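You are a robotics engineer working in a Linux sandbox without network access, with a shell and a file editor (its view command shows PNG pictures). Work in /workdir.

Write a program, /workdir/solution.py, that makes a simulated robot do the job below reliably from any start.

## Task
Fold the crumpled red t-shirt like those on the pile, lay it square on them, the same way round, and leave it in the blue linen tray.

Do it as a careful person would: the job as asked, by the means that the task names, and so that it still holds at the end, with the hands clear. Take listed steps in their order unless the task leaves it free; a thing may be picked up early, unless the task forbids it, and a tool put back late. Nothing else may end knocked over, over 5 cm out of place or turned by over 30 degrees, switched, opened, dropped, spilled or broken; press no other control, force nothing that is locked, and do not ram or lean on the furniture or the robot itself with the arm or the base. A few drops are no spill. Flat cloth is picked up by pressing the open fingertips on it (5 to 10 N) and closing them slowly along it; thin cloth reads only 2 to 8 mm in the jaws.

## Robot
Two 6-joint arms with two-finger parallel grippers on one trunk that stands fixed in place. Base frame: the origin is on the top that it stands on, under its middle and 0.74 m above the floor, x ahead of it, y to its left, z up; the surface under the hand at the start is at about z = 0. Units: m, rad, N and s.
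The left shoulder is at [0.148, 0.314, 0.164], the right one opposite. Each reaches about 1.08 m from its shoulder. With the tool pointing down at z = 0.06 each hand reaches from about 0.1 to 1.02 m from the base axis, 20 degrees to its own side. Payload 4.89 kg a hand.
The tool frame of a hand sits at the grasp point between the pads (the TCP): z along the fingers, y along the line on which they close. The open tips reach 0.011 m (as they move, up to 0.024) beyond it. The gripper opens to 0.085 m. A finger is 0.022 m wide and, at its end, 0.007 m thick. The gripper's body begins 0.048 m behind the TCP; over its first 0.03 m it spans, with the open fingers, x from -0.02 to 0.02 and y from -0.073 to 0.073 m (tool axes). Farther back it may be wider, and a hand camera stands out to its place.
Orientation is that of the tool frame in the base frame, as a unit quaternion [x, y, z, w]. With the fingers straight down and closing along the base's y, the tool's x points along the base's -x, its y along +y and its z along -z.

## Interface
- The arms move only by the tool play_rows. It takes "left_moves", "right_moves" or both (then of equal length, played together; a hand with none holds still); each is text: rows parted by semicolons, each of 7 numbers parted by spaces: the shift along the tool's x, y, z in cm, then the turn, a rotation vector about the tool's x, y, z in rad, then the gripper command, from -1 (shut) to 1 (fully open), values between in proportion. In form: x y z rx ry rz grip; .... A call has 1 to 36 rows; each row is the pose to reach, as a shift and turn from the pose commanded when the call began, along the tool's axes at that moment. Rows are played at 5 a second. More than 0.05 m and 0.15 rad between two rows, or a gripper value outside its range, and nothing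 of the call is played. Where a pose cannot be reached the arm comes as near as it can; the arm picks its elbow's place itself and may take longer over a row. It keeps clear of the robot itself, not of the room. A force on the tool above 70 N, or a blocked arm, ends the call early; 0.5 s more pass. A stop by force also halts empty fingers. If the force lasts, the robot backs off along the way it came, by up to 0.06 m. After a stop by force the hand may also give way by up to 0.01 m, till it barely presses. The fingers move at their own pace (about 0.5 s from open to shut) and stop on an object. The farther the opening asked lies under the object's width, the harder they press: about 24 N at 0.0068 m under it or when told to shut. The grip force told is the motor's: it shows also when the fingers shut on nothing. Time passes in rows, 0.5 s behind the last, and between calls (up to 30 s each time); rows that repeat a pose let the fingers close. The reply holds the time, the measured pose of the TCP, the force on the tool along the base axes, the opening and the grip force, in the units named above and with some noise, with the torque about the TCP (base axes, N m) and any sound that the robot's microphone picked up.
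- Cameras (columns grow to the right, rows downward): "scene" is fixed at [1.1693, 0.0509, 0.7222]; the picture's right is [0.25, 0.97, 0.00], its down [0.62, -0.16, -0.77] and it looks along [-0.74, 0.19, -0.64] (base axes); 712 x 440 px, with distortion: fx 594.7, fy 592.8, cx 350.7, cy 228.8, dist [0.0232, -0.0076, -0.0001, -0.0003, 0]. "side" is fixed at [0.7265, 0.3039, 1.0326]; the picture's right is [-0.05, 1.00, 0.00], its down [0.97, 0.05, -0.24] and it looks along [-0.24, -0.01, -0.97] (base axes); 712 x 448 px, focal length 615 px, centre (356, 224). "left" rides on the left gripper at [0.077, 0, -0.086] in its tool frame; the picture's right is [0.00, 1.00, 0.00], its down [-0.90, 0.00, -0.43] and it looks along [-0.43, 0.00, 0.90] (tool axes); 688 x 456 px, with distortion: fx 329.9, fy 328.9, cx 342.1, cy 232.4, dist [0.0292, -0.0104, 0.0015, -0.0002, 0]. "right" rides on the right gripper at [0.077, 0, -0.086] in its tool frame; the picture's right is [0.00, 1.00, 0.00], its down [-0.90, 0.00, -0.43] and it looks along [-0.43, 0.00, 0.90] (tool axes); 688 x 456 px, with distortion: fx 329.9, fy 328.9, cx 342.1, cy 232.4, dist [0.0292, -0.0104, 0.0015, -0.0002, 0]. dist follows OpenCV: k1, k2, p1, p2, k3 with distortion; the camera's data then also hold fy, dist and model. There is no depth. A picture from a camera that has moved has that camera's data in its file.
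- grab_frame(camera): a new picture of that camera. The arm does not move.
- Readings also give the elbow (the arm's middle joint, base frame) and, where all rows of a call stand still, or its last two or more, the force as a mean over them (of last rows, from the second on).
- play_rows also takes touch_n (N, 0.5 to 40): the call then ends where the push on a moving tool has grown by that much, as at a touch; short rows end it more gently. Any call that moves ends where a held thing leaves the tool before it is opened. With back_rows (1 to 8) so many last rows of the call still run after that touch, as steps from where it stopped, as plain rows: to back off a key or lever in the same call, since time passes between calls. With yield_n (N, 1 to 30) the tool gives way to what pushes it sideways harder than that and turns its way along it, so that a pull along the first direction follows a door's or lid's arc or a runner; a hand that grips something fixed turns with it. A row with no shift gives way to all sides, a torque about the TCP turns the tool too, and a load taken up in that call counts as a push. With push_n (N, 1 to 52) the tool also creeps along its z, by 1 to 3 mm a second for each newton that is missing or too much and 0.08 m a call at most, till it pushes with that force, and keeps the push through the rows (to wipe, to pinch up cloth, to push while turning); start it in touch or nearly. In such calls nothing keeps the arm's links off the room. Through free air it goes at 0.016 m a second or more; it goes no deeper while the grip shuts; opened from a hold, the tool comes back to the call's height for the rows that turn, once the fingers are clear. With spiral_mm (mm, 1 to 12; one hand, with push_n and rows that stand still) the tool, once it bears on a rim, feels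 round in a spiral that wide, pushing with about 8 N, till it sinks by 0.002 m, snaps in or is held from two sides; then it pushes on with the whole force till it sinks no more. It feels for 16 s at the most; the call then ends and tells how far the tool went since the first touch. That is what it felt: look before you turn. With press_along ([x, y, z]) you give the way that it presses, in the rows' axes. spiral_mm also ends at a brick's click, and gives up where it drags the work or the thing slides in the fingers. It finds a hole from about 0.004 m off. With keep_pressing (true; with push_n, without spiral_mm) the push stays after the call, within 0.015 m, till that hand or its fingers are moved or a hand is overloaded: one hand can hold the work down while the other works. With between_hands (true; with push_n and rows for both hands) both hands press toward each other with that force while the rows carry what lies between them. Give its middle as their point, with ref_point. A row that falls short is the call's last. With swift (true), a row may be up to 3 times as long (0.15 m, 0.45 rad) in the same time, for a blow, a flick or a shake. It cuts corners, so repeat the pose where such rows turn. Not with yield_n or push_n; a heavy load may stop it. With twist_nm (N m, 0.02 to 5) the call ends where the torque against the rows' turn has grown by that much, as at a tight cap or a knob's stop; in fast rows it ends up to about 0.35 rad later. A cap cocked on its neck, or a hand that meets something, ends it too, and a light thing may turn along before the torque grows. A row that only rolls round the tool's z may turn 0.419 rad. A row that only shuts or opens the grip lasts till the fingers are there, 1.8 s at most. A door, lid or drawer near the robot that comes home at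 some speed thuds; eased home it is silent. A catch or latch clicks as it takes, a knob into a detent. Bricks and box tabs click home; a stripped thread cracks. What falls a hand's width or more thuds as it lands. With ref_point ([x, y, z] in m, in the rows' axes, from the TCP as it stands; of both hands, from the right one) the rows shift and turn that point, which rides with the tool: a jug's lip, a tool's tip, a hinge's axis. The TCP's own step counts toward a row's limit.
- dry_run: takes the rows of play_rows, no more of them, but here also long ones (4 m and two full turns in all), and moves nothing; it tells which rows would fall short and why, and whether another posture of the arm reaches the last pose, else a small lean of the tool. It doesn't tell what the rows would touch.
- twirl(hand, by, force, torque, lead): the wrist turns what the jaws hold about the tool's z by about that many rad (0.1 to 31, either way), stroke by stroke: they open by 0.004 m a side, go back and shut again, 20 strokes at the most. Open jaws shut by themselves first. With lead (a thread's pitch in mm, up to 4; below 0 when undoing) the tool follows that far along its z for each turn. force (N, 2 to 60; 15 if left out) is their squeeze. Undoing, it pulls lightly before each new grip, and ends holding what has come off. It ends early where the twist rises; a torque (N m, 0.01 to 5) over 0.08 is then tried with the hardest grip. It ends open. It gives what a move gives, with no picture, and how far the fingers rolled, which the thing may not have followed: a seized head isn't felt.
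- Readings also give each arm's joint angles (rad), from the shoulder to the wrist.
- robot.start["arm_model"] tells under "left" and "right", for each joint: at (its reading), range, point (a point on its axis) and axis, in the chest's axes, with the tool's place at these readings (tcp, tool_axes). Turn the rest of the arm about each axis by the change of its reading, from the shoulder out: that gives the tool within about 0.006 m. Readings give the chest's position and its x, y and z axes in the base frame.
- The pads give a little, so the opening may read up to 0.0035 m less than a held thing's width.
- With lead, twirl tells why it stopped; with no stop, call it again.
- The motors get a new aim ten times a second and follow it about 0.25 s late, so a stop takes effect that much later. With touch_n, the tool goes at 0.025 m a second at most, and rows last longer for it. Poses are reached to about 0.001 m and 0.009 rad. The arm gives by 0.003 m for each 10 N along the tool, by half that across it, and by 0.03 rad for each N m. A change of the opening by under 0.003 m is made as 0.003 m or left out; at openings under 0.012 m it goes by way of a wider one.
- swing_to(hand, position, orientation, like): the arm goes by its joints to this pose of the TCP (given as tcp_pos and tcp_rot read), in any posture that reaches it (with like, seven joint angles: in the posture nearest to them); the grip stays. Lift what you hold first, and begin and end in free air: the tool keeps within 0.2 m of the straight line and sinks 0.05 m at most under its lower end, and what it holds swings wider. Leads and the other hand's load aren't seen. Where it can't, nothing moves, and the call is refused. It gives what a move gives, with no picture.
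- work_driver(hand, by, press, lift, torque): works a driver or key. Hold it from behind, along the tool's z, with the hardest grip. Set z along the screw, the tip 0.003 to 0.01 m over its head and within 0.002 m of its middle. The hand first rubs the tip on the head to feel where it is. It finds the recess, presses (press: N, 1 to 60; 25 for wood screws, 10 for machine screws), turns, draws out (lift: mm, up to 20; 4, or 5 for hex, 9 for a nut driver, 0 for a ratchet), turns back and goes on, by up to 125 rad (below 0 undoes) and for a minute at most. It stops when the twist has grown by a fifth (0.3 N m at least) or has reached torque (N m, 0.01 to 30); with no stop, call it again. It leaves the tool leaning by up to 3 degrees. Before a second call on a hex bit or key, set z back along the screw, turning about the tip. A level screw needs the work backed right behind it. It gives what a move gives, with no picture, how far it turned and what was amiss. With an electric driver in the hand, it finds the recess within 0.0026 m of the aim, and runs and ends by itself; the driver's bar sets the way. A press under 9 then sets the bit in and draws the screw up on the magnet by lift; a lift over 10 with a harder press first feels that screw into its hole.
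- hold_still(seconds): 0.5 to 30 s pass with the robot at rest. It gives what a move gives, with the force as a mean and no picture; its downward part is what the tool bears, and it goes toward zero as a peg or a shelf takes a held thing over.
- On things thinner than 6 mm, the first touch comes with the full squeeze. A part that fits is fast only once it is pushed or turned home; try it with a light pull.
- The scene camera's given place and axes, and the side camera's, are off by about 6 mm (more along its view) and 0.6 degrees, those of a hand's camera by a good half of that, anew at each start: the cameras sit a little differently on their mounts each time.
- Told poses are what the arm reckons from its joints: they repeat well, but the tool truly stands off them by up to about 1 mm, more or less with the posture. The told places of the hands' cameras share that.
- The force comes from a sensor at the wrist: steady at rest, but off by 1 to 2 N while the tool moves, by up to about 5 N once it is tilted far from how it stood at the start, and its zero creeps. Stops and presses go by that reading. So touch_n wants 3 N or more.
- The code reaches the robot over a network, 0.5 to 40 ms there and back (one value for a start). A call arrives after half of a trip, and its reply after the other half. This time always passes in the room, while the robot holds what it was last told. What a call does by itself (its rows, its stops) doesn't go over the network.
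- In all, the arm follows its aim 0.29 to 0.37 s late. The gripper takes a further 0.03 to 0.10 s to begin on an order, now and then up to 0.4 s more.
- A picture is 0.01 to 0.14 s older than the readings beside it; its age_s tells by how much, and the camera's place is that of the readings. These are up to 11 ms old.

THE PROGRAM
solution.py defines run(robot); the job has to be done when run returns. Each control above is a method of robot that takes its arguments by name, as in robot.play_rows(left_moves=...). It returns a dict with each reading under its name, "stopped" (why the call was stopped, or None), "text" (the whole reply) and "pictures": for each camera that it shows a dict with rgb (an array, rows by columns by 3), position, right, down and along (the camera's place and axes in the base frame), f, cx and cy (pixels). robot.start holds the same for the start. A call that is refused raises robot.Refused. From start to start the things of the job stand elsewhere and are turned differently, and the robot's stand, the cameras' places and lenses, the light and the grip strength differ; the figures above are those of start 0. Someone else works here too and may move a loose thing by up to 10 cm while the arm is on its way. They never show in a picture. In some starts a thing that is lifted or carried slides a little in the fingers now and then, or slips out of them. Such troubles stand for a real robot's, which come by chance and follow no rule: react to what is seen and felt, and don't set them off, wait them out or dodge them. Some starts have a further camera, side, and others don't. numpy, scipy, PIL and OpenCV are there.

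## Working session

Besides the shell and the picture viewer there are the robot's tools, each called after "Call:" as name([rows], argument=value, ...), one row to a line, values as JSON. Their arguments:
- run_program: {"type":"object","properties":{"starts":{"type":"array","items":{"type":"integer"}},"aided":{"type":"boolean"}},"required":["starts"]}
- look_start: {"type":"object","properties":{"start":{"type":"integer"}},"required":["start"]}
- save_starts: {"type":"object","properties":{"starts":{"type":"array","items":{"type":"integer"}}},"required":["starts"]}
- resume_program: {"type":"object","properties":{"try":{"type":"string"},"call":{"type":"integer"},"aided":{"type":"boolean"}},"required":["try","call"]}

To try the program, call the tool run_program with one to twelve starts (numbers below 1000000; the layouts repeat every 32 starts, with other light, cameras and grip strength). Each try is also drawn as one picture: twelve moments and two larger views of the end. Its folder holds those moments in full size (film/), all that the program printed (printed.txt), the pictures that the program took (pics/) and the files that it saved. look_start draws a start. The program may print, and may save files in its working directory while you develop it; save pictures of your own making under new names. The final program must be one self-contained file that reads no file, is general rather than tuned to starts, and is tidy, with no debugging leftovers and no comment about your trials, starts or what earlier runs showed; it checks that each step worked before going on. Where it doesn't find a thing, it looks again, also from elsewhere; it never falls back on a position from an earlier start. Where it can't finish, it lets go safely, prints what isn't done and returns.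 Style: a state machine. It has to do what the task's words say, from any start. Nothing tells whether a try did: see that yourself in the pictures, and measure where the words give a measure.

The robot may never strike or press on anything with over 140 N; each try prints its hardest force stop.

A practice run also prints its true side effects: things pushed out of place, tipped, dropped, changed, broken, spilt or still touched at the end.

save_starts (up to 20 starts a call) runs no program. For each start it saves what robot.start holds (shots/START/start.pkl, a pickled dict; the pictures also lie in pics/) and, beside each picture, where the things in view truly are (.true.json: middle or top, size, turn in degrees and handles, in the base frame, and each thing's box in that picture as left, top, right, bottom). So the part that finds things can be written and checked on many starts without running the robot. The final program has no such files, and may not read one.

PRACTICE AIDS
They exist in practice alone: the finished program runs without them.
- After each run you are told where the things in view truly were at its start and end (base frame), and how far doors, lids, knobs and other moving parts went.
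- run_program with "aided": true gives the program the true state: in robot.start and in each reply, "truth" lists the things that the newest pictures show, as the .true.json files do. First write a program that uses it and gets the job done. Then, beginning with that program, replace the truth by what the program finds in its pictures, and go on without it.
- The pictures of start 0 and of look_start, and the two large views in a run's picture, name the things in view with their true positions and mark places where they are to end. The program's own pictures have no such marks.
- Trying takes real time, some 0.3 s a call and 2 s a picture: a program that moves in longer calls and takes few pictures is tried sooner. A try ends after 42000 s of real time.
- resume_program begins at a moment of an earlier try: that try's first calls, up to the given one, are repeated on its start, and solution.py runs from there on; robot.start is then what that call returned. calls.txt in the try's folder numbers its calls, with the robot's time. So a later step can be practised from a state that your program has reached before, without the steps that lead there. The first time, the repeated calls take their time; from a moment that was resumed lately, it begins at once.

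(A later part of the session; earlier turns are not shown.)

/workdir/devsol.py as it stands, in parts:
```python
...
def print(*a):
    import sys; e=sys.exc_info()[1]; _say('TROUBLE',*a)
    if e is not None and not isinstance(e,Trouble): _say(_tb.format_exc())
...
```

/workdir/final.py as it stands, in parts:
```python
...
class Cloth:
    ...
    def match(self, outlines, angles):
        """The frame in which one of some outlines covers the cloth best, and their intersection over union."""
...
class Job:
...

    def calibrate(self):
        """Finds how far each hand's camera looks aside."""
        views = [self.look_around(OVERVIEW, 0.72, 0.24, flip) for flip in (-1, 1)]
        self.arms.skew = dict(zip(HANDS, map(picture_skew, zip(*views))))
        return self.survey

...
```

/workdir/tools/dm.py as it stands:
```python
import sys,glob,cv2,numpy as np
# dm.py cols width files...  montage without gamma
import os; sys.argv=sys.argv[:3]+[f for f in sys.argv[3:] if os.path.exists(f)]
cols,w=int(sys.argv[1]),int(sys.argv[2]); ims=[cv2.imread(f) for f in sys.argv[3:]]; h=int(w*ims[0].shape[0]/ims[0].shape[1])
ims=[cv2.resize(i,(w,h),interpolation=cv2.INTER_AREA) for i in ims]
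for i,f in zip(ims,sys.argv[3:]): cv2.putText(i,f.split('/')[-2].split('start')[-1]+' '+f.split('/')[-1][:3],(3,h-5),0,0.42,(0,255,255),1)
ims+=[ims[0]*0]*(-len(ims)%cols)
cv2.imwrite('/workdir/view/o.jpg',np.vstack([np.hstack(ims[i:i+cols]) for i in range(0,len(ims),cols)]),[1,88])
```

```bash
cd /workdir; grep -h "STATE" runs/019_start87/log.txt | awk '{print $1,$2,$3,$4,$5}' | tr '\n' ';' | cut -c1-1500; echo; sed -n '/#166 STATE measure/,/STATE take_back/p' runs/019_start87/log.txt | cut -c8-210; ls runs/019_start87/c1[4-9]* runs/019_start87/c20* | tr '\n' ' '
```

```text
0s t= 0.0 #0 STATE;32s t= 5.4 #6 STATE;54s t= 8.9 #11 STATE;155s t= 27.1 #20 STATE;168s t= 29.4 #23 STATE;168s t= 29.4 #23 STATE;759s t= 44.7 #31 STATE;1053s t= 51.3 #33 STATE;1831s t= 68.0 #44 STATE;2120s t= 75.5 #50 STATE;2434s t= 82.0 #59 STATE;3191s t= 96.8 #65 STATE;3488s t=105.8 #70 STATE fold_hem;3519s t=110.3 #76 STATE spread;3519s t=110.3 #76 STATE pull_out;3678s t=119.9 #81 STATE trail;3835s t=126.8 #83 STATE take_far_end;4366s t=147.3 #94 STATE lay_open;4565s t=154.6 #100 STATE assess;4780s t=161.1 #109 STATE spread;4780s t=161.1 #109 STATE pull_out;5061s t=173.8 #115 STATE trail;5238s t=180.4 #117 STATE take_far_end;5935s t=201.6 #128 STATE lay_open;6244s t=208.9 #134 STATE assess;6483s t=213.8 #143 STATE spread;7060s t=228.1 #149 STATE draw_flat;7382s t=236.8 #154 STATE fold_hem;7928s t=260.6 #166 STATE measure;7977s t=268.1 #175 STATE fetch_tray;8158s t=303.9 #191 STATE drape;8962s t=334.5 #202 STATE check;8977s t=337.0 #204 STATE take_back;9303s t=346.7 #210 STATE put_down;9592s t=354.9 #213 STATE make_room;9754s t=382.2 #229 STATE assess;9769s t=384.7 #232 STATE spread;

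t=260.6 #166 STATE measure
t=263.2 #167   play  | [0.299, -0.063, 0.45] F[0.3, -0.7, -0.1] g0.0848 | [0.3, -0.437, 0.449] F[0.9, 0.4, -0.8] g0.0843
t=263.2 #169   cloth area 0.110 hidden 0.0026 up False pale 0 at [0.259, -0.179]
t=265.5 #170   play  | [0.304, 0.236, 0.581] F[0.3, 0.1, -0.2] g0.0848 | [0.304, -0.215, 0.579] F[1.0, 0.9, -0.9] g0.0843
t=265.5 #172   cloth area 0.112 hidden 0.0007 up False pale 0 at [0.255, -0.184]
t=268.1 #173   play  | [0.429, 0.059, 0.578] F[0.5, -0.2, -0.4] g0.0848 | [0.428, -0.394, 0.578] F[1.1, 1.3, -0.4] g0.0843
t=268.1 #175   cloth area 0.111 hidden 0.0006 up False pale 0 at [0.255, -0.184]
t=268.1 #175   match (0.450,0.226,-120.7) iou 1.044
t=268.1 #175   edge from [0.35, 0.0] way (0, -1): 0.134
t=268.1 #175   edge from [0.41, 0.0] way (0, -1): 0.129
t=268.1 #175   edge from [0.47, 0.0] way (0, -1): 0.124
t=268.1 #175   edge from [0.53, 0.0] way (0, -1): 0.118
t=268.1 #175   edge from [0.59, 0.0] way (0, -1): 0.114
t=268.1 #175   edge from [0.55, 0.08] way (1, 0): 0.085
t=268.1 #175   edge from [0.55, 0.06] way (1, 0): 0.080
t=268.1 #175   edge from [0.55, -0.06] way (1, 0): 0.084
t=268.1 #175   edge from [0.55, -0.08] way (1, 0): 0.079
t=268.1 #175   squared (0.475,0.228,-123.3) side -1
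t=268.1 #175   edge from [0.45, -0.1] way (-1, 0): 0.140
t=268.1 #175   edge from [0.45, 0.1] way (-1, 0): 0.151
t=268.1 #175   edge from [0.56, 0.0] way (0, -1): 0.116
t=268.1 #175   edge from [0.352, 0.0] way (0, -1): 0.130
t=268.1 #175   edge from [0.344, 0.0] way (0, 1): 0.231
t=268.1 #175   collar 0.022
t=268.1 #175 STATE fetch_tray
t=270.8 #176   play  | [0.293, 0.546, 0.53] F[0.6, 0.9, -0.2] g0.0848 | [0.406, -0.42, 0.446] F[0.8, -1.1, 0.8] g0.0843
t=270.8 #177   tray (0.294,0.566,315.5) seen 0.99
t=279.1 #178   play  | [0.293, 0.546, 0.529] F[0.1, 0.3, 0.3] g0.0848 | [0.406, -0.42, 0.445] F[0.7, -0.9, 0.5] g0.0843
t=279.1 #179   tray (0.295,0.565,135.6) seen 0.99
t=281.5 #180   play  | [0.144, 0.733, 0.071] F[0.4, 0.3, 0.1] g0.0592 | [0.406, -0.42, 0.445] F[0.7, -1.5, 0.2] g0.0843
t=284.2 #181   play touch_n | [0.147, 0.727, 0.021] F[0.1, 0.3, 0.0] g0.0592 | [0.406, -0.42, 0.444] F[0.8, -1.4, 0.3] g0.0843
t=289.6 #182   play  | [0.361, 0.494, 0.209] F[0.1, -0.2, -0.2] g0.06 | [0.406, -0.42, 0.445] F[0.6, -0.9, 0.8] g0.0843
t=291.9 #183   play  | [0.534, 0.283, 0.528] F[-0.1, 0.1, 0.0] g0.0852 | [0.406, -0.42, 0.444] F[1.1, -1.0, 0.7] g0.0843
t=291.9 #184   tray (0.513,0.295,126.6) seen 0.98
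t=294.1 #185   play  | [0.514, 0.274, 0.528] F[0.2, 0.0, -0.1] g0.0852 | [0.406, -0.421, 0.446] F[1.0, -1.1, 0.2] g0.0843
t=294.1 #186   tray (0.513,0.295,306.4) seen 0.99
t=296.5 #187   play  | [0.63, 0.406, 0.071] F[0.9, 0.2, 0.6] g0.06 | [0.406, -0.421, 0.446] F[0.9, -1.2, 0.7] g0.0843
t=299.1 #188   play touch_n | [0.639, 0.414, 0.023] F[0.6, 0.3, 0.7] g0.06 | [0.406, -0.421, 0.446] F[0.6, -0.9, 0.6] g0.0843
t=302.5 #189   play  | [0.528, 0.308, 0.212] F[0.5, 0.2, -0.1] g0.06 | [0.406, -0.42, 0.446] F[0.8, -1.3, 0.8] g0.0843
t=303.9 #190   play  | [0.428, 0.175, 0.527] F[0.1, 0.4, -0.8] g0.0852 | [0.407, -0.419, 0.444] F[0.6, -1.5, 0.7] g0.0843
t=303.9 #191   tray (0.421,0.202,308.7) seen 0.99
t=303.9 #191   pile (0.423,0.201,310.3)
t=303.9 #191 STATE drape
t=317.5 #192   play  | [0.174, 0.001, 0.034] F[0.9, -0.7, 0.9] g0.0592 | [0.067, -0.175, 0.035] F[-1.3, 1.3, 0.1] g0.0592
t=321.1 #193   play  | [0.196, -0.011, 0.039] F[1.1, -0.7, 0.6] g0.0077 | [0.088, -0.187, 0.04] F[-0.3, 1.1, 0.9] g0.0088
t=322.7 #195   play  | [0.283, -0.063, 0.19] F[0.5, -1.9, -0.1] g0.0077 | [0.177, -0.242, 0.19] F[-1.2, 2.1, 0.4] g0.0083
t=322.7 #197   left_behind False scoop 0.036 0.45 0.027 truth None
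t=327.7 #198   play  | [0.448, 0.072, 0.568] F[-1.3, 2.3, -0.7] g0.0071 | [0.303, 0.221, 0.565] F[2.7, 0.4, -2.2] g0.0071
t=332.6 #200   play  | [0.42, 0.015, 0.081] F[-0.7, 6.6, 3.9] g0.0077 | [0.268, 0.19, 0.082] F[3.6, -0.1, 1.6] g0.0071
t=334.5 #202   play  | [0.403, 0.006, 0.19] F[0.2, 1.3, -0.1] g0.0236 | [0.249, 0.172, 0.186] F[1.1, 3.0, -1.7] g0.0231
t=334.5 #202 STATE check
t=337.0 #203   play  | [0.422, 0.181, 0.529] F[0.1, 0.1, 0.0] g0.0848 | [0.4, -0.426, 0.444] F[0.9, 1.2, -1.0] g0.0852
t=337.0 #204   tray (0.426,0.206,128.7) seen 0.99
t=337.0 #204   flaws {'it sticks out': 0.7, 'it is rumpled': 1.99, 'it is off the middle': 0.15, 'it is too far along': 1.0}
t=337.0 #204 TROUBLE check: it is rumpled
t=337.0 #204 STATE take_back
runs/019_start87/c142_assess.jpg runs/019_start87/c145_spread.jpg runs/019_start87/c147_spread.jpg runs/019_start87/c149_spread.jpg runs/019_start87/c151_draw_flat.jpg runs/019_start87/c153_draw_flat.jpg runs/019_start87/c163_fold_hem.jpg runs/019_start87/c165_fold_hem.jpg runs/019_start87/c194_drape.jpg runs/019_start87/c196_drape.jpg runs/019_start87/c199_drape.jpg runs/019_start87/c201_drape.jpg runs/019_start87/c208_take_back.jpg 
```

```bash
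cd /workdir; ls -l --time-style=full-iso runs/019_start*/log.txt runs/019_start87/film.png runs/019_start87/d01* | cut -c24-; for s in 68 73 87 92 93; do tail -1 runs/019_start$s/log.txt; done; cat runs/019_start87/calls.txt | head -5 | cut -c1-200; ls runs/019_start87/pics | head
```

```text
t   12723 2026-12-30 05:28:02.845794336 +0000 runs/019_start68/log.txt
t   14376 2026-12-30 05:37:31.152996432 +0000 runs/019_start73/log.txt
t   21319 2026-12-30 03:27:15.799599743 +0000 runs/019_start87/d01_pile.jpg
t 1543105 1970-01-01 00:00:00.000000000 +0000 runs/019_start87/film.png
t   23494 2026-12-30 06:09:12.827591253 +0000 runs/019_start87/log.txt
t   11953 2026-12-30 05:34:08.070169597 +0000 runs/019_start92/log.txt
t   12826 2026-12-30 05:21:25.466559612 +0000 runs/019_start93/log.txt
 7299s t=236.1 #141 END
 7868s t=258.3 #164 END
 9769s t=384.7 #232 END
 7665s t=238.8 #142 END
 6902s t=234.6 #150 END
1 2.2 s play_rows
2 2.2 s grab_frame
3 2.3 s grab_frame
4 5.4 s play_rows
5 5.4 s grab_frame
000_left.json
000_left.png
000_right.json
000_right.png
000_scene.json
000_scene.png
000_side.json
000_side.png
002_left.json
002_left.png
```

```bash
cd /workdir; r=runs/019_start87; python3 tools/dm.py 4 420 $r/c061* $r/c063* $r/c065* $r/c067* $r/c145* $r/c147* $r/c149* $r/c151* $r/c069* $r/c153* $r/c163* $r/c165* $r/c194* $r/c196* $r/c199* $r/c201*
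```

```text
(no output)
```

View /workdir/view/o.jpg

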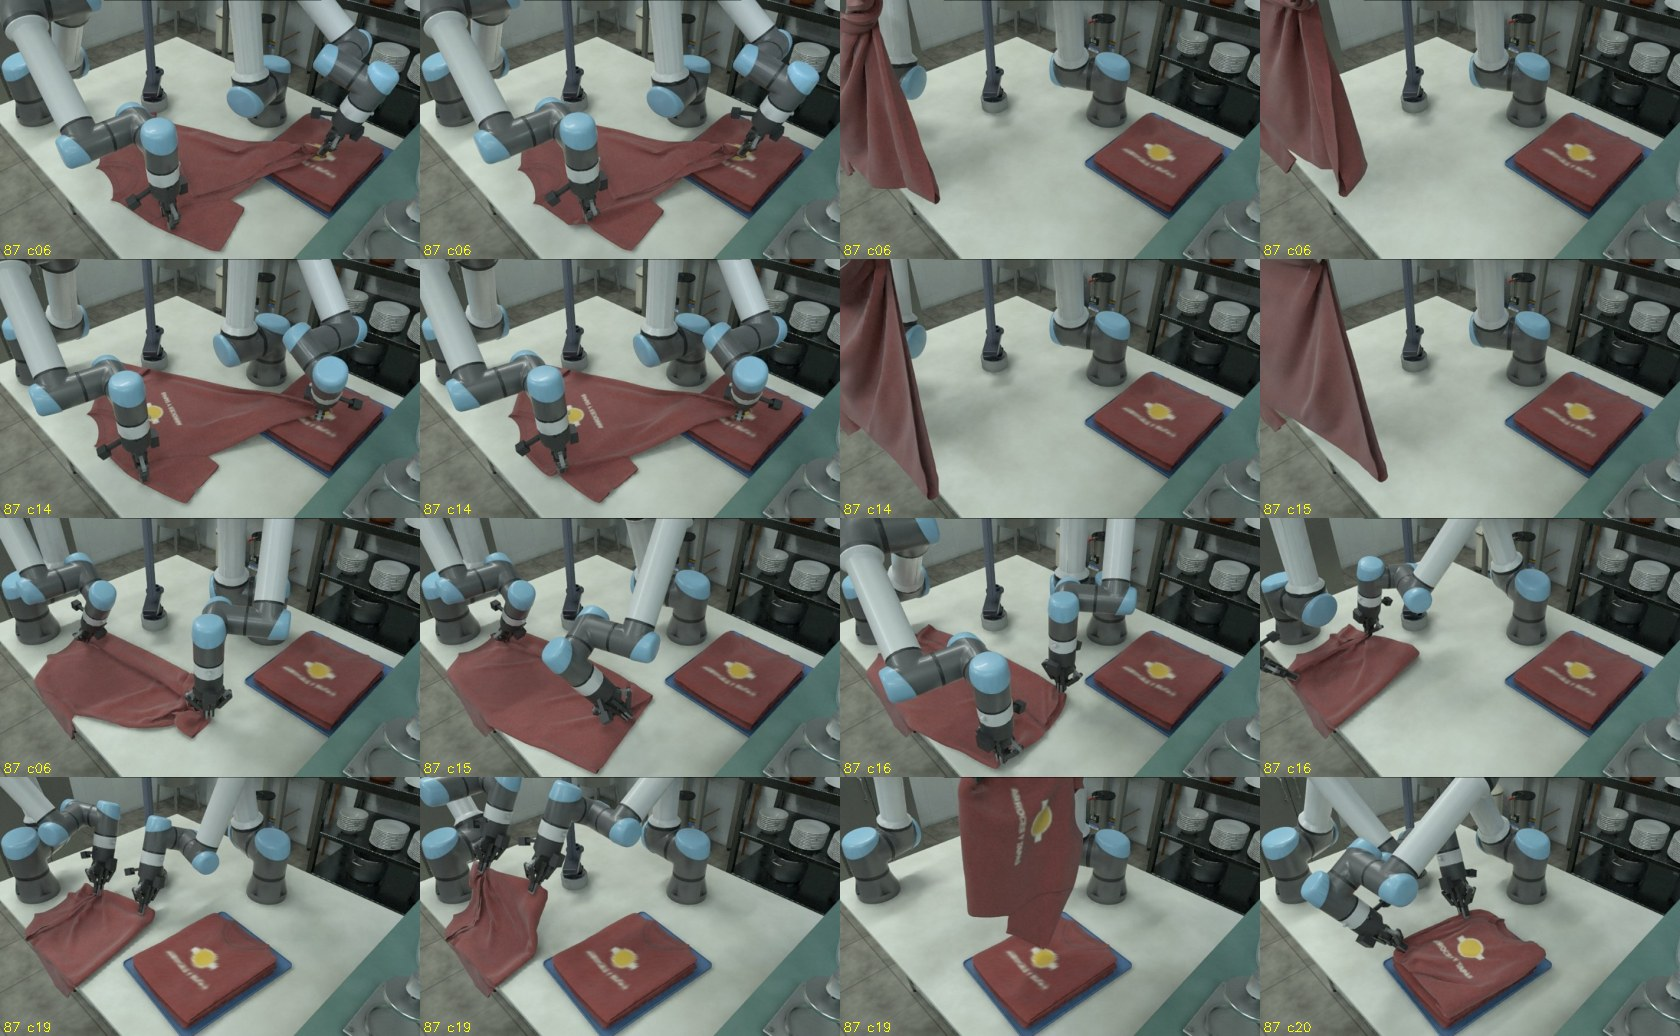

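```bash
cd /workdir; for r in runs/01[5-8]_*; do echo "== $r $(tail -1 $r/log.txt | cut -c1-20)"; grep -h "STATE\|TROUBLE\|flaws" $r/log.txt | sed -e 's/.*STATE //' -e 's/.*TROUBLE \(.*\)/[\1]/' -e "s/.*flaws \(.*\)/\1/" -e "s/'it [a-z ]*': //g" | tr '\n' ' ' | sed -e 's/calibrate //; s/survey //; s/trail take_far_end/T/g; s/lay_open assess/L/g; s/spread draw_flat/D/g; s/fold_side fold_hem measure fetch_tray drape/FOLD/g'; echo; done; grep -h "cloth area" runs/019_start*/log.txt | awk '{print $8}' | tr '\n' ' '
```

```text
== runs/015_start38  6622s t=247.9 #125 
pull_out T L D assess D assess FOLD measure fetch_tray drape check {'sticking out': 1.73, 'off the middle': 0.08, 'too far along': 0.11} finish 
== runs/015_start42  5882s t=215.6 #108 
pull_out T T L D assess FOLD check {'sticking out': 1.18, 'off the middle': 0.32, 'too far along': 0.32} finish 
== runs/015_start47  7190s t=259.0 #124 
pull_out T T L D assess D assess FOLD check {'sticking out': 1.33, 'off the middle': 0.51, 'too far along': 0.37} finish 
== runs/015_start48  7530s t=272.2 #128 
pull_out T T L D assess D assess FOLD check {'sticking out': 1.66, 'off the middle': 0.87, 'too far along': 0.03} finish 
== runs/016_start41  9005s t=401.3 #223 
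make_room assess pull_out T L D fold_hem measure fetch_tray drape [drape: the arms cannot make the move] recover make_room assess pull_out T T L D fold_hem measure fetch_tray drape check {'sticking out': 1.19, 'off the middle': 3.61, 'too far along': 0.15} finish 
== runs/016_start50  6541s t=251.3 #124 
pull_out T T L D assess D assess FOLD check {'sticking out': 0.66, 'off the middle': 0.79, 'too far along': 0.49} finish 
== runs/016_start51  8178s t=258.0 #114 
pull_out T L D assess D assess spread pull_out T T L D assess finish 
== runs/016_start56  7200s t=266.7 #134 
pull_out T T T L D assess D assess FOLD check {'sticking out': 0.75, 'off the middle': 0.81, 'too far along': 0.03} finish 
== runs/017_start36  6612s t=257.6 #145 
make_room assess pull_out T T L pull_out T L spread pull_out T L pull_out T L pull_out 
== runs/017_start49  5088s t=237.1 #112 
pull_out T L D assess FOLD measure fetch_tray drape check {0.75, 0.64, 0.33, 0.29} finish 
== runs/017_start52  5759s t=243.0 #127 
pull_out trail [trail: the cloth slipped out of the left hand] recover make_room assess pull_out T [take_far_end: the cloth slipped out of the left hand] recover T L D assess FOLD check {0.77, 0.86, 0.54, 0.65} finish 
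== runs/017_start57  6156s t=260.3 #124 
pull_out T T L D assess FOLD check {0.94, 1.2, 0.5, 0.17} [check: it is rumpled] take_back put_down make_room assess pull_out 
== runs/018_start35  6051s t=219.6 #120 
pull_out T T L D assess FOLD check {0.56, 0.14, 0.45, 0.63} finish 
== runs/018_start44 10146s t=377.4 #179 
pull_out T L D assess D assess D assess fold_side fold_hem D assess FOLD measure fetch_tray drape check {2.03, 0.07, 0.91, 0.01} [check: it sticks out] take_back put_down make_room assess pull_out 
== runs/018_start55 10065s t=309.7 #175 
make_room assess pull_out T L pull_out T T L pull_out T [take_far_end: the cloth slipped out of the left hand] recover T L pull_out trail [trail: the cloth slipped out of the right hand] recover make_room assess pull_out T L pull_out 
== runs/018_start60  9949s t=304.4 #183 
make_room assess pull_out T L pull_out T T L spread pull_out T L pull_out T T T L pull_out 
== runs/018_start61  9911s t=319.8 #171 
make_room assess pull_out T L pull_out T L spread pull_out T [take_far_end: the cloth slipped out of the left hand] recover T L spread pull_out T L spread pull_out T L spread 
== runs/018_start73  8963s t=306.5 #172 
make_room assess pull_out T L spread pull_out trail [trail: the cloth slipped out of the right hand] recover make_room assess pull_out [pull_out: an arm fell short] recover make_room assess pull_out T L pull_out T L spread pull_out T L pull_out T L pull_out 
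hidden hidden hidden hidden hidden hidden hidden hidden 0.0000 0.0000 0.0000 0.0024 0.0018 0.0000 0.0012 0.0000 hidden hidden hidden hidden hidden hidden hidden hidden 0.0000 0.0026 0.0020 0.0013 0.0030 0.0028 0.0022 0.0012 0.0000 0.0036 0.0033 0.0023 hidden hidden hidden hidden hidden hidden hidden 0.0013 0.0000 0.0031 0.0021 0.0017 0.0002 0.0000 0.0030 0.0023 0.0008 0.0015 0.0000 0.0026 0.0007 0.0006 0.0002 hidden hidden hidden hidden hidden hidden hidden 0.0000 0.0023 0.0000 0.0023 0.0012 0.0000 0.0024 hidden hidden hidden hidden hidden 0.0009 0.0006 0.0000 0.0006 0.0000 0.0022 0.0030 0.0021 0.0003 0.0016 0.0021 0.0010 0.0003 
```

```bash
cd /workdir; sed -n '/#70 STATE take_far_end/,/#115 STATE/p' runs/019_start68/log.txt | cut -c8-200; grep -h -B3 "slipped" runs/01[5-8]*/log.txt | cut -c8-220
```

```text
t=114.8 #70 STATE take_far_end
t=117.6 #71   play  | [0.36, 0.207, 0.498] F[0.1, 0.5, 0.0] g0.0852 | [0.848, 0.14, 0.289] F[1.4, 0.2, -1.8] g0.0036
t=117.6 #73   cloth area 0.082 hidden 0.0000 up False pale 0 at [0.555, 0.134]
t=121.2 #74   play  | [0.304, 0.204, 0.027] F[1.1, -1.2, 1.3] g0.0424 | [0.848, 0.14, 0.289] F[1.6, 0.0, -2.1] g0.0036
t=133.7 #76   play  | [0.304, 0.204, 0.041] F[0.0, -0.4, -0.3] g0.0065 | [0.848, 0.141, 0.289] F[1.3, 0.1, -2.0] g0.0036
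t=137.1 #78   play  | [0.152, 0.052, 0.641] F[0.0, -0.3, 0.1] g0.0 | [0.791, -0.053, 0.632] F[3.3, -0.3, -3.8] g0.0036 STOP stopped in row 13 (left hand): the held thing left the tool; the comm
t=137.1 #79 TROUBLE take_far_end: the cloth slipped out of the left hand
t=137.1 #79 STATE recover
t=139.0 #80   play  | [0.153, 0.052, 0.641] F[0.0, -0.4, 0.2] g0.0432 | [0.791, -0.053, 0.632] F[3.1, 0.0, -3.4] g0.0036
t=139.0 #81 STATE trail
t=146.3 #82   play  | [0.4, 0.42, 0.446] F[-0.5, -0.5, 0.6] g0.0848 | [0.849, 0.143, 0.287] F[1.6, 0.3, -2.0] g0.0036
t=146.3 #83 STATE take_far_end
t=148.2 #84   play  | [0.36, 0.207, 0.499] F[0.8, -0.2, -0.1] g0.0848 | [0.849, 0.143, 0.287] F[1.2, 0.2, -1.9] g0.0036
t=148.2 #86   cloth area 0.081 hidden 0.0000 up False pale 0 at [0.569, 0.119]
t=151.5 #87   play  | [0.277, 0.059, 0.025] F[-0.7, 0.0, 2.3] g0.0424 | [0.849, 0.143, 0.288] F[1.6, 0.3, -2.0] g0.0036
t=159.0 #89   play  | [0.277, 0.059, 0.039] F[0.2, -0.4, -0.3] g0.0065 | [0.849, 0.143, 0.287] F[1.3, -0.1, -2.4] g0.0036
t=163.6 #91   play  | [0.479, 0.34, 0.643] F[-1.0, -1.5, -0.1] g0.006 | [0.474, -0.346, 0.641] F[1.2, 0.8, -0.8] g0.0036
t=165.7 #93   play touch_n | [0.48, 0.378, 0.643] F[-0.6, -0.4, 0.3] g0.0 | [0.475, -0.383, 0.642] F[1.0, -0.7, -1.6] g0.0036 STOP stopped in row 5 (left hand): the held thing left the tool; th
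t=165.7 #94 TROUBLE take_far_end: the cloth slipped out of the left hand
t=165.7 #94 STATE recover
t=167.8 #95   play  | [0.48, 0.378, 0.643] F[-0.6, -0.5, 0.5] g0.0424 | [0.475, -0.383, 0.642] F[0.8, 0.2, -1.3] g0.0036
t=167.8 #96 STATE trail
t=174.8 #97   play  | [0.399, 0.42, 0.446] F[0.1, -0.2, 0.6] g0.0852 | [0.847, 0.143, 0.286] F[1.5, -0.3, -2.3] g0.0036
t=174.8 #98 STATE take_far_end
t=176.7 #99   play  | [0.36, 0.206, 0.499] F[0.6, 0.0, -0.1] g0.0852 | [0.847, 0.144, 0.287] F[1.4, -0.1, -2.2] g0.0036
t=176.7 #101   cloth area 0.074 hidden 0.0000 up False pale 0 at [0.557, 0.124]
t=180.0 #102   play  | [0.269, 0.038, 0.026] F[-0.3, -0.5, 0.6] g0.0424 | [0.847, 0.144, 0.287] F[1.1, -0.3, -2.0] g0.0036
t=183.2 #104   play  | [0.27, 0.039, 0.039] F[-0.5, 0.3, -0.3] g0.0036 | [0.847, 0.144, 0.287] F[0.9, -0.3, -2.1] g0.0036
t=188.6 #106   play  | [0.48, 0.345, 0.642] F[-2.1, -1.0, 0.4] g0.0036 | [0.476, -0.351, 0.64] F[1.3, 0.6, -0.9] g0.0036
t=190.9 #108   play touch_n | [0.48, 0.376, 0.642] F[-0.7, -2.9, 0.0] g0.0036 | [0.477, -0.382, 0.642] F[1.4, 3.0, -0.5] g0.0036 STOP stopped in row 5 (left hand): the force on the tool changed
t=190.9 #109 STATE lay_open
t=193.8 #110   play  | [0.786, 0.336, 0.527] F[-1.2, -1.6, -0.4] g0.0036 | [0.513, -0.357, 0.532] F[0.7, 1.3, -0.7] g0.0036
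t=196.9 #112   play  | [0.324, 0.527, 0.075] F[-0.1, -2.0, 0.3] g0.0032 | [0.041, -0.152, 0.032] F[0.3, 0.0, 0.6] g0.0036
t=198.4 #114   play  | [0.323, 0.528, 0.076] F[-0.2, -1.4, 0.5] g0.0032 | [0.044, -0.153, 0.14] F[-1.3, -0.7, 0.1] g0.0424
t=198.4 #115 STATE assess
t= 21.6 #12   play  | [0.706, -0.015, 0.321] F[0.6, -0.6, -1.4] g0.007 | [0.4, -0.42, 0.446] F[0.2, 0.4, 1.0] g0.0851
t= 21.6 #13 STATE trail
t= 27.2 #14   play  | [0.5, 0.054, 0.541] F[0.3, -0.5, -0.4] g0.0 | [0.401, -0.42, 0.446] F[0.2, 0.8, 0.8] g0.0851 STOP stopped in row 22 (left hand): the held thing left the tool; the commanded pose 
t= 27.2 #15 TROUBLE trail: the cloth slipped out of the left hand

t= 70.2 #35   play  | [0.814, 0.297, 0.292] F[0.2, -0.3, -1.1] g0.0067 | [0.414, 0.03, 0.039] F[0.5, 0.2, 0.3] g0.0048
t= 74.3 #37   play  | [0.473, 0.295, 0.64] F[1.2, -1.2, -0.8] g0.0064 | [0.473, -0.298, 0.642] F[0.9, 0.4, 0.0] g0.0048
t= 79.3 #39   play touch_n | [0.473, 0.405, 0.64] F[1.6, -1.1, 0.1] g0.0 | [0.473, -0.408, 0.641] F[0.8, 0.5, -0.7] g0.0045 STOP stopped in row 12 (left hand): the held thing left the tool; the commanded pose 
t= 79.3 #40 TROUBLE take_far_end: the cloth slipped out of the left hand

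t=181.9 #104   play  | [0.377, 0.205, 0.04] F[0.0, 0.4, 0.0] g0.0053 | [0.849, 0.141, 0.289] F[-2.7, 1.4, 3.1] g0.0061
t=186.6 #106   play  | [0.475, 0.305, 0.64] F[0.0, 0.2, -0.9] g0.0053 | [0.472, -0.295, 0.64] F[-2.0, 1.6, 0.4] g0.0049
t=189.7 #108   play touch_n | [0.476, 0.369, 0.64] F[-0.3, 0.6, -0.4] g0.0 | [0.471, -0.358, 0.64] F[-1.0, -0.3, 0.8] g0.0049 STOP stopped in row 7 (left hand): the held thing left the tool; the commanded pose i
t=189.7 #109 TROUBLE take_far_end: the cloth slipped out of the left hand

t=248.3 #139   play  | [0.4, 0.42, 0.447] F[0.1, 0.5, 0.0] g0.0851 | [0.14, -0.06, 0.322] F[0.1, -0.5, -2.3] g0.0068
t=248.3 #140 STATE trail
t=250.4 #141   play  | [0.4, 0.42, 0.446] F[0.0, 0.2, 0.1] g0.0851 | [0.103, 0.048, 0.604] F[-0.6, 0.0, 1.2] g0.0 STOP stopped in row 5 (right hand): the held thing left the tool; the commanded pose 
t=250.4 #142 TROUBLE trail: the cloth slipped out of the right hand

t=161.7 #91   play  | [0.301, 0.22, 0.041] F[0.5, 0.0, -0.1] g0.0055 | [0.848, 0.142, 0.287] F[1.8, 1.8, -0.1] g0.0032
t=166.8 #93   play  | [0.483, 0.34, 0.641] F[0.6, -0.5, -0.8] g0.0049 | [0.472, -0.332, 0.64] F[1.4, 0.8, -0.3] g0.0032
t=169.6 #95   play touch_n | [0.483, 0.398, 0.642] F[0.6, 0.3, 0.0] g0.0 | [0.472, -0.389, 0.639] F[1.4, -0.5, -1.5] g0.0032 STOP stopped in row 7 (left hand): the held thing left the tool; the commanded pose i
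t=169.6 #96 TROUBLE take_far_end: the cloth slipped out of the left hand

t= 95.2 #56   play  | [0.4, 0.42, 0.446] F[-0.5, -0.6, 0.7] g0.0852 | [0.448, 0.265, 0.32] F[-0.5, 0.8, -0.6] g0.0076
t= 95.2 #57 STATE trail
t= 97.7 #58   play  | [0.4, 0.42, 0.446] F[-0.9, -0.7, 1.0] g0.0852 | [0.192, 0.189, 0.666] F[-0.8, 2.6, -0.4] g0.0 STOP stopped in row 7 (right hand): the held thing left the tool; the commanded pose 
t= 97.7 #59 TROUBLE trail: the cloth slipped out of the right hand
```

```bash
cd /workdir; sed -n 68,110p runs/019_start68/calls.txt | tr '\n' ';'; echo; sed -n '/#70 STATE take_far_end/,/#81 STATE/p' runs/019_start68/log.txt | cut -c1-60; python3 -c "
import cv2, numpy; print(cv2.getNumThreads(), cv2.__version__, numpy.__version__)
try:
    import threadpoolctl; print(threadpoolctl.threadpool_info())
except Exception as e: print(e)"; nproc; env | grep -i thread
```

```text
68 107.2 s grab_frame;69 114.8 s play_rows;70 114.8 s grab_frame;71 117.6 s play_rows;72 117.6 s grab_frame;73 117.7 s grab_frame;74 121.2 s play_rows;75 121.3 s grab_frame;76 133.7 s play_rows;77 133.8 s grab_frame;78 137.1 s play_rows;79 137.2 s grab_frame;80 139.0 s play_rows;81 139.1 s grab_frame;82 146.3 s play_rows;83 146.3 s grab_frame;84 148.2 s play_rows;85 148.3 s grab_frame;86 148.3 s grab_frame;87 151.5 s play_rows;88 151.5 s grab_frame;89 159.0 s play_rows;90 159.0 s grab_frame;91 163.6 s play_rows;92 163.7 s grab_frame;93 165.7 s play_rows;94 165.7 s grab_frame;95 167.8 s play_rows;96 167.8 s grab_frame;97 174.8 s play_rows;98 174.8 s grab_frame;99 176.7 s play_rows;100 176.8 s grab_frame;101 176.8 s grab_frame;102 180.0 s play_rows;103 180.0 s grab_frame;104 183.2 s play_rows;105 183.2 s grab_frame;106 188.6 s play_rows;107 188.6 s grab_frame;108 190.9 s play_rows;109 190.9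 s grab_frame;110 193.8 s play_rows;
 3592s t=114.8 #70 STATE take_far_end
 3665s t=117.6 #71   play  | [0.36, 0.207, 0.498] F[0.1, 0.5
 3670s t=117.6 #73   cloth area 0.082 hidden 0.0000 up False
 3760s t=121.2 #74   play  | [0.304, 0.204, 0.027] F[1.1, -1
 4126s t=133.7 #76   play  | [0.304, 0.204, 0.041] F[0.0, -0
 4218s t=137.1 #78   play  | [0.152, 0.052, 0.641] F[0.0, -0
 4220s t=137.1 #79 TROUBLE take_far_end: the cloth slipped o
 4220s t=137.1 #79 STATE recover
 4266s t=139.0 #80   play  | [0.153, 0.052, 0.641] F[0.0, -0
 4267s t=139.0 #81 STATE trail
2 4.12.0 2.3.5
No module named 'threadpoolctl'
2
```

```bash
cd /workdir; cat > /tmp/dur.py <<'E'
import re,glob,collections,numpy as np
rows=collections.defaultdict(list)
for f in sorted(glob.glob('runs/01[7-9]_*/log.txt')):
    st=None;last=0;lr=0;k=0;pg=(1,1)
    for l in open(f):
        m=re.match(r'\s*(\d+)s t=\s*([\d.]+) #(\d+) (.*)',l)
        if not m: continue
        r,t,txt=int(m[1]),float(m[2]),m[4]
        if txt.startswith('STATE'): st=txt.split()[1];k=0
        elif txt.strip().startswith('play'):
            g=tuple(map(float,re.findall(r' g([\d.]+)',txt)))
            kind='pinch' if any(a>0.02 and b<0.015 for a,b in zip(pg,g)) else 'open' if any(a<0.015 and b>0.02 for a,b in zip(pg,g)) else 'move'
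            rows[st,kind].append((t-last,r-lr)); last=t;lr=r;pg=g
tot=sum(x[0] for v in rows.values() for x in v); totr=sum(x[1] for v in rows.values() for x in v)
for k,v in sorted(rows.items(),key=lambda kv:-sum(x[1] for x in kv[1])):
    v=np.array(v); print(k,len(v),'sim share %.3f real share %.3f'%(v[:,0].sum()/tot,v[:,1].sum()/totr),'sim mean %.1f'%v[:,0].mean(),np.percentile(v[:,0],[10,50,90]).round(1),'rate %.0f'%(v[:,1].sum()/v[:,0].sum()))
E
python3 /tmp/dur.py
```

```text
('take_far_end', 'move') 224 sim share 0.177 real share 0.227 sim mean 3.3 [1.9 3.4 4.7] rate 36
('trail', 'move') 60 sim share 0.097 real share 0.119 sim mean 6.8 [6.4 6.8 7.6] rate 35
('take_far_end', 'pinch') 57 sim share 0.080 real share 0.108 sim mean 5.9 [3.1 7.4 8.4] rate 38
('pull_out', 'pinch') 45 sim share 0.073 real share 0.101 sim mean 6.8 [3.  7.5 9.1] rate 39
('lay_open', 'move') 82 sim share 0.061 real share 0.077 sim mean 3.1 [2.7 3.1 3.5] rate 36
('pull_out', 'move') 117 sim share 0.084 real share 0.054 sim mean 3.0 [1.7 2.2 4.5] rate 18
('assess', 'move') 95 sim share 0.057 real share 0.038 sim mean 2.5 [1.5 2.5 3.5] rate 19
('drape', 'move') 30 sim share 0.038 real share 0.036 sim mean 5.3 [ 1.7  4.9 11.3] rate 27
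('spread', 'pinch') 11 sim share 0.021 real share 0.029 sim mean 7.9 [ 3.3  8.5 12.9] rate 39
('spread', 'move') 22 sim share 0.032 real share 0.028 sim mean 6.2 [4.7 6.  8. ] rate 24
('draw_flat', 'move') 22 sim share 0.018 real share 0.023 sim mean 3.4 [2.3 3.6 4.7] rate 36
('lay_open', 'open') 41 sim share 0.017 real share 0.021 sim mean 1.7 [1.5 1.5 2.4] rate 36
('drape', 'pinch') 8 sim share 0.008 real share 0.014 sim mean 4.0 [3.2 3.4 4.9] rate 51
('fold_hem', 'pinch') 6 sim share 0.010 real share 0.012 sim mean 7.2 [5.5 7.8 8.2] rate 34
('fold_side', 'pinch') 6 sim share 0.009 real share 0.011 sim mean 6.2 [3.  7.4 8.2] rate 37
('make_room', 'move') 83 sim share 0.056 real share 0.011 sim mean 2.8 [1.2 2.6 5.4] rate 6
('fold_hem', 'move') 29 sim share 0.021 real share 0.011 sim mean 3.0 [1.7 2.9 4.4] rate 15
('pull_out', 'open') 9 sim share 0.008 real share 0.009 sim mean 3.8 [3.2 3.8 4.3] rate 32
('fold_side', 'move') 12 sim share 0.009 real share 0.007 sim mean 3.1 [2.6 3.1 3.5] rate 21
('take_far_end', 'open') 11 sim share 0.006 real share 0.006 sim mean 2.1 [1.9 1.9 2.7] rate 32
('fetch_tray', 'move') 45 sim share 0.036 real share 0.006 sim mean 3.4 [1.7 2.7 5.5] rate 5
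('drape', 'open') 8 sim share 0.004 real share 0.006 sim mean 2.2 [1.9 2.1 2.7] rate 41
('take_back', 'pinch') 3 sim share 0.004 real share 0.006 sim mean 5.0 [3.2 3.3 7.4] rate 47
('draw_flat', 'open') 11 sim share 0.005 real share 0.005 sim mean 1.8 [1.5 1.7 2.4] rate 31
('finish', 'move') 18 sim share 0.011 real share 0.005 sim mean 2.5 [1.4 2.2 4.9] rate 14
('put_down', 'move') 3 sim share 0.004 real share 0.005 sim mean 5.6 [5.2 5.2 6.2] rate 35
('fold_hem', 'open') 6 sim share 0.003 real share 0.004 sim mean 2.1 [1.9 2.  2.3] rate 38
('take_back', 'move') 9 sim share 0.005 real share 0.004 sim mean 2.5 [1.5 2.6 3.2] rate 21
('recover', 'open') 8 sim share 0.004 real share 0.004 sim mean 2.0 [1.9 2.  2.1] rate 29
('fold_side', 'open') 6 sim share 0.003 real share 0.003 sim mean 2.4 [1.9 2.2 2.9] rate 28
('survey', 'move') 30 sim share 0.014 real share 0.003 sim mean 1.9 [1.3 2.2 2.3] rate 5
('calibrate', 'move') 22 sim share 0.014 real share 0.002 sim mean 2.7 [2.1 2.6 3.2] rate 4
('put_down', 'open') 3 sim share 0.001 real share 0.002 sim mean 1.9 [1.8 1.9 2. ] rate 32
('measure', 'move') 11 sim share 0.007 real share 0.001 sim mean 2.5 [2.3 2.3 2.9] rate 6
('check', 'move') 6 sim share 0.004 real share 0.001 sim mean 2.7 [2.4 2.5 3.3] rate 5
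('recover', 'move') 1 sim share 0.000 real share 0.000 sim mean 2.0 [2. 2. 2.] rate 4
```

```bash
cd /workdir; cat > /tmp/dur2.py <<'E'
import re,glob,collections,numpy as np
out=[]
for f in sorted(glob.glob('runs/01[5-9]_*/log.txt')):
    st=None;last=0;pg=(1,1);pf=None
    for l in open(f):
        m=re.match(r'\s*(\d+)s t=\s*([\d.]+) #(\d+) (.*)',l)
        if not m: continue
        r,t,txt=int(m[1]),float(m[2]),m[4]
        if txt.startswith('STATE'): st=txt.split()[1]
        elif txt.strip().startswith('play'):
            g=tuple(map(float,re.findall(r' g([\d.]+)',txt))); F=[eval(x)[2] for x in re.findall(r'F(\[.*?\])',txt)]
            z=[eval(x)[2] for x in re.findall(r'\| (\[.*?\])',txt)]
            idx=[i for i,(a,b) in enumerate(zip(pg,g)) if a>0.02 and b<0.015]
            if idx and st in('pull_out','take_far_end'): i=idx[0]; out.append((t-last,g[i],pf[i],pz[i],i,st))
            last=t;pg=g;pf=F;pz=z
out.sort()
for o in out[::2]: print('%.1f g%.4f F%.1f z%.3f %d %s'%o,end=' ; ')
E
python3 /tmp/dur2.py
```

```text
2.7 g0.0072 F0.2 z0.029 1 pull_out ; 2.9 g0.0076 F9.5 z0.030 1 pull_out ; 2.9 g0.0041 F1.2 z0.025 0 pull_out ; 2.9 g0.0076 F6.6 z0.027 1 take_far_end ; 3.0 g0.0037 F0.0 z0.026 1 take_far_end ; 3.0 g0.0072 F6.4 z0.028 0 pull_out ; 3.1 g0.0028 F1.0 z0.026 0 take_far_end ; 3.1 g0.0065 F4.1 z0.029 1 pull_out ; 3.1 g0.0040 F5.8 z0.027 1 take_far_end ; 3.2 g0.0036 F0.6 z0.026 0 take_far_end ; 3.2 g0.0028 F0.7 z0.025 0 take_far_end ; 3.2 g0.0056 F2.6 z0.026 0 take_far_end ; 3.2 g0.0036 F2.4 z0.025 0 take_far_end ; 3.3 g0.0028 F1.7 z0.027 0 take_far_end ; 3.3 g0.0033 F1.1 z0.025 1 take_far_end ; 3.3 g0.0035 F1.0 z0.026 1 take_far_end ; 3.3 g0.0036 F1.5 z0.025 1 take_far_end ; 3.3 g0.0036 F1.0 z0.026 0 pull_out ; 3.4 g0.0041 F0.3 z0.025 1 pull_out ; 3.4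 g0.0035 F0.6 z0.026 0 take_far_end ; 3.4 g0.0037 F0.8 z0.026 1 take_far_end ; 3.4 g0.0037 F17.6 z0.030 0 pull_out ; 3.4 g0.0044 F1.1 z0.025 0 take_far_end ; 3.4 g0.0020 F1.1 z0.027 0 take_far_end ; 3.5 g0.0023 F0.9 z0.026 0 take_far_end ; 3.5 g0.0036 F3.4 z0.024 0 pull_out ; 3.6 g0.0044 F2.4 z0.026 1 take_far_end ; 3.8 g0.0024 F0.5 z0.026 0 take_far_end ; 3.9 g0.0052 F8.7 z0.028 1 pull_out ; 4.9 g0.0053 F10.9 z0.028 1 take_far_end ; 7.3 g0.0077 F3.4 z0.028 0 pull_out ; 7.3 g0.0079 F6.8 z0.029 1 pull_out ; 7.4 g0.0053 F1.8 z0.025 1 take_far_end ; 7.5 g0.0061 F2.5 z0.026 1 take_far_end ; 7.5 g0.0073 F1.9 z0.026 0 pull_out ; 7.5 g0.0072 F3.1 z0.027 0 pull_out ; 7.6 g0.0035 F-0.4 z0.024 1 take_far_end ; 7.6 g0.0056 F1.4 z0.027 0 take_far_end ; 7.7 g0.0046 F0.8 z0.025 0 take_far_end ; 7.7 g0.0080 F3.3 z0.028 0 pull_out ; 7.7 g0.0064 F0.9 z0.025 1 take_far_end ; 7.8 g0.0040 F-0.3 z0.028 1 pull_out ; 7.8 g0.0043 F1.7 z0.025 0 take_far_end ; 7.8 g0.0061 F0.2 z0.026 0 pull_out ; 7.8 g0.0053 F0.7 z0.025 0 take_far_end ; 7.9 g0.0040 F6.1 z0.026 0 pull_out ; 7.9 g0.0040 F5.6 z0.026 1 take_far_end ; 8.0 g0.0040 F0.8 z0.026 1 take_far_end ; 8.1 g0.0040 F3.2 z0.026 0 pull_out ; 8.1 g0.0048 F0.9 z0.025 0 pull_out ; 8.3 g0.0036 F0.6 z0.025 1 take_far_end ; 8.3 g0.0044 F0.6 z0.026 1 pull_out ; 8.3 g0.0044 F6.9 z0.028 0 pull_out ; 8.4 g0.0040 F4.5 z0.028 0 pull_out ; 8.4 g0.0044 F1.0 z0.026 0 pull_out ; 8.4 g0.0065 F0.3 z0.025 0 pull_out ; 8.5 g0.0041 F-0.1 z0.026 1 take_far_end ; 8.6 g0.0036 F4.4 z0.026 0 pull_out ; 8.7 g0.0044 F5.1 z0.029 1 pull_out ; 9.0 g0.0041 F0.9 z0.025 0 take_far_end ; 12.4 g0.0056 F1.1 z0.029 0 pull_out ; 12.5 g0.0065 F1.3 z0.027 0 take_far_end ; 12.8 g0.0041 F0.4 z0.025 0 pull_out ; 12.9 g0.0035 F-0.9 z0.028 1 pull_out ; 16.9 g0.0072 F0.7 z0.029 0 pull_out ; 
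```

```bash
cd /workdir; for r in 016_start50 016_start56 017_start49 017_start52 017_start57 018_start35 018_start44 019_start87; do echo $r; awk '/STATE drape/{n=NR;s=""} n&&/play/{s=s"\n"$0} /STATE check/{print s; exit}' runs/$r/log.txt | tail -3 | cut -c24-160; done; python3 tools/pk.py runs/016_start50 runs/016_start56 runs/017_start49 runs/017_start52 runs/017_start57 runs/018_start35 runs/018_start44 runs/019_start87; cat tools/pk.py | cut -c1-220
```

```text
016_start50
lay  | [0.684, 0.293, 0.574] F[-0.7, 0.8, -0.5] g0.0056 | [0.45, 0.278, 0.569] F[3.2, -1.0, 3.0] g0.0064
lay  | [0.704, 0.352, 0.084] F[-1.9, -0.7, 2.0] g0.006 | [0.458, 0.359, 0.083] F[3.7, -1.6, 2.8] g0.0064
lay  | [0.701, 0.376, 0.191] F[0.3, 0.1, -0.1] g0.0232 | [0.454, 0.375, 0.191] F[1.9, 0.4, 1.1] g0.0236
016_start56
lay  | [0.733, 0.189, 0.568] F[-2.3, 0.7, 0.6] g0.0059 | [0.51, 0.183, 0.572] F[3.1, -0.7, -1.1] g0.0059
lay  | [0.746, 0.251, 0.082] F[-2.9, -0.6, 2.7] g0.0059 | [0.514, 0.272, 0.075] F[3.5, -3.3, 2.8] g0.0059
lay  | [0.748, 0.264, 0.19] F[0.6, 0.2, 0.1] g0.0231 | [0.512, 0.285, 0.183] F[0.9, -0.3, -1.8] g0.0231
017_start49
ay  | [0.716, 0.283, 0.566] F[-5.5, 0.8, -0.6] g0.0067 | [0.474, 0.274, 0.561] F[6.0, 2.1, -2.4] g0.0073
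lay  | [0.723, 0.336, 0.082] F[-3.4, 0.3, 2.4] g0.0067 | [0.482, 0.343, 0.082] F[3.7, -0.5, -0.9] g0.0073
lay  | [0.725, 0.357, 0.19] F[0.5, -0.4, -0.9] g0.0241 | [0.484, 0.353, 0.189] F[-0.6, 1.3, -0.1] g0.0232
017_start52
lay  | [0.761, 0.266, 0.564] F[-6.8, -0.8, 0.2] g0.0064 | [0.504, 0.244, 0.563] F[6.6, 0.2, -0.1] g0.0064
lay  | [0.771, 0.316, 0.08] F[-3.1, -2.0, 5.2] g0.007 | [0.511, 0.317, 0.082] F[5.4, -1.3, 1.9] g0.0064
lay  | [0.769, 0.337, 0.189] F[-0.5, -0.5, -1.0] g0.023 | [0.513, 0.326, 0.187] F[0.1, 0.3, 0.4] g0.023
017_start57
ay  | [0.726, 0.262, 0.568] F[-4.0, -0.7, -0.5] g0.0061 | [0.476, 0.26, 0.562] F[4.6, -2.0, 0.2] g0.0068
ay  | [0.738, 0.326, 0.081] F[-2.3, -1.2, 1.4] g0.0061 | [0.491, 0.335, 0.08] F[2.0, -2.4, 1.1] g0.0068
lay  | [0.739, 0.348, 0.192] F[-0.1, 0.0, -0.5] g0.0232 | [0.491, 0.35, 0.192] F[-0.5, -1.0, -0.4] g0.0239
018_start35
lay  | [0.755, 0.3, 0.564] F[-2.6, 0.8, -0.4] g0.0056 | [0.529, 0.262, 0.562] F[5.4, 0.8, -1.0] g0.0065
lay  | [0.769, 0.338, 0.081] F[-0.3, -0.6, 0.7] g0.0056 | [0.537, 0.32, 0.078] F[0.0, -1.6, 2.5] g0.0065
lay  | [0.766, 0.36, 0.189] F[0.7, 0.3, -0.6] g0.0236 | [0.534, 0.336, 0.187] F[-0.3, -0.4, -0.8] g0.0232
018_start44
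lay  | [0.698, 0.251, 0.565] F[-1.7, -1.5, -1.6] g0.0048 | [0.489, 0.233, 0.568] F[2.0, 0.1, 0.2] g0.0064
lay  | [0.716, 0.307, 0.082] F[0.1, -1.2, 0.5] g0.0048 | [0.497, 0.311, 0.079] F[0.6, -3.0, 2.7] g0.0064
lay  | [0.712, 0.325, 0.19] F[0.9, -1.1, -1.9] g0.0236 | [0.495, 0.324, 0.191] F[-0.7, -1.0, 0.6] g0.0232
019_start87
lay  | [0.448, 0.072, 0.568] F[-1.3, 2.3, -0.7] g0.0071 | [0.303, 0.221, 0.565] F[2.7, 0.4, -2.2] g0.0071
lay  | [0.42, 0.015, 0.081] F[-0.7, 6.6, 3.9] g0.0077 | [0.268, 0.19, 0.082] F[3.6, -0.1, 1.6] g0.0071
lay  | [0.403, 0.006, 0.19] F[0.2, 1.3, -0.1] g0.0236 | [0.249, 0.172, 0.186] F[1.1, 3.0, -1.7] g0.0231
# pk.py out-size run:pattern ... : top-down views of the pile in the pile's frame
import sys,glob,pickle,re,cv2,numpy as np
sys.path.insert(0,'/workdir'); import final as F
def top(files,pile,z,res=0.001,half=(0.25,0.21)):
    x,y=np.meshgrid(np.arange(half[0],-half[0],-res),np.arange(half[1],-half[1],-res),indexing='ij')
    P=pile.world(np.stack([x,y],-1)); out=[]
    for f in files:
        pic,clear=pickle.load(open(f[:-4]+'.pkl','rb')); im=cv2.imread(f)
        px,d=F.project(pic,np.dstack([P,np.full(x.shape,z)]).astype(np.float32))
        o=cv2.remap(im,px.astype(np.float32),None,cv2.INTER_CUBIC); o=(255*np.clip(o/255*1.5,0,1)**0.8).astype(np.uint8)
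        to=lambda p:np.round(np.c_[(half[1]-p[:,1])/res,(half[0]-p[:,0])/res]).astype(np.int32)
        cv2.polylines(o,[to(F.PILE_OUTLINE)],True,(0,255,255),1); cv2.polylines(o,[to(F.box(F.PILE_HALF+0.015))],True,(0,255,0),1); cv2.polylines(o,[to(F.box(F.PILE_HALF-0.025))],True,(255,255,0),1)
        cv2.line(o,tuple(map(int,to(np.array([[0.2,0]]))[0])),tuple(map(int,to(np.array([[-0.2,0]]))[0])),(255,255,255),1)
        cv2.putText(o,f.split('start')[-1],(4,16),0,0.55,(0,0,255),2); out.append(o)
    return out
if __name__=='__main__':
    out=[]
    for run in sys.argv[1:]:
        log=open(run+'/log.txt').read(); 
        for m in re.finditer(r'#(\d+) STATE check',log):
            n=int(m[1]); p=re.findall(r'pile \(([^)]*)\)',log[:m.start()])[-1].split(','); pile=F.Frame([float(p[0]),float(p[1])],np.radians(float(p[2])))
            fs=sorted(glob.glob(run+'/r*.jpg')); k=lambda f:int(f.split('/')[-1][1:4])
            before=[f for f in fs if k(f)<=n and 'peel' not in f][-1:]; after=[f for f in fs if k(f)>n][:1]
            out+=top(before,pile,0.043)+top(after,pile,0.062)
            t=re.search(r'TRUTH (.*)',log[m.start():])
            if t:
                t=eval(t[1])[0]; print(run,'corners',np.round(pile.local(t['corners']),3).tolist(),'neck',np.round(pile.local(t['neck']),3),'own',np.round(pile.local(t['own_corners']),3).tolist(),'top',t['top_z'])
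    out+=[out[0]*0]*(-len(out)%4)
    cv2.imwrite('/workdir/view/o.jpg',np.vstack([np.hstack(out[i:i+4]) for i in range(0,len(out),4)]),[1,88])
```

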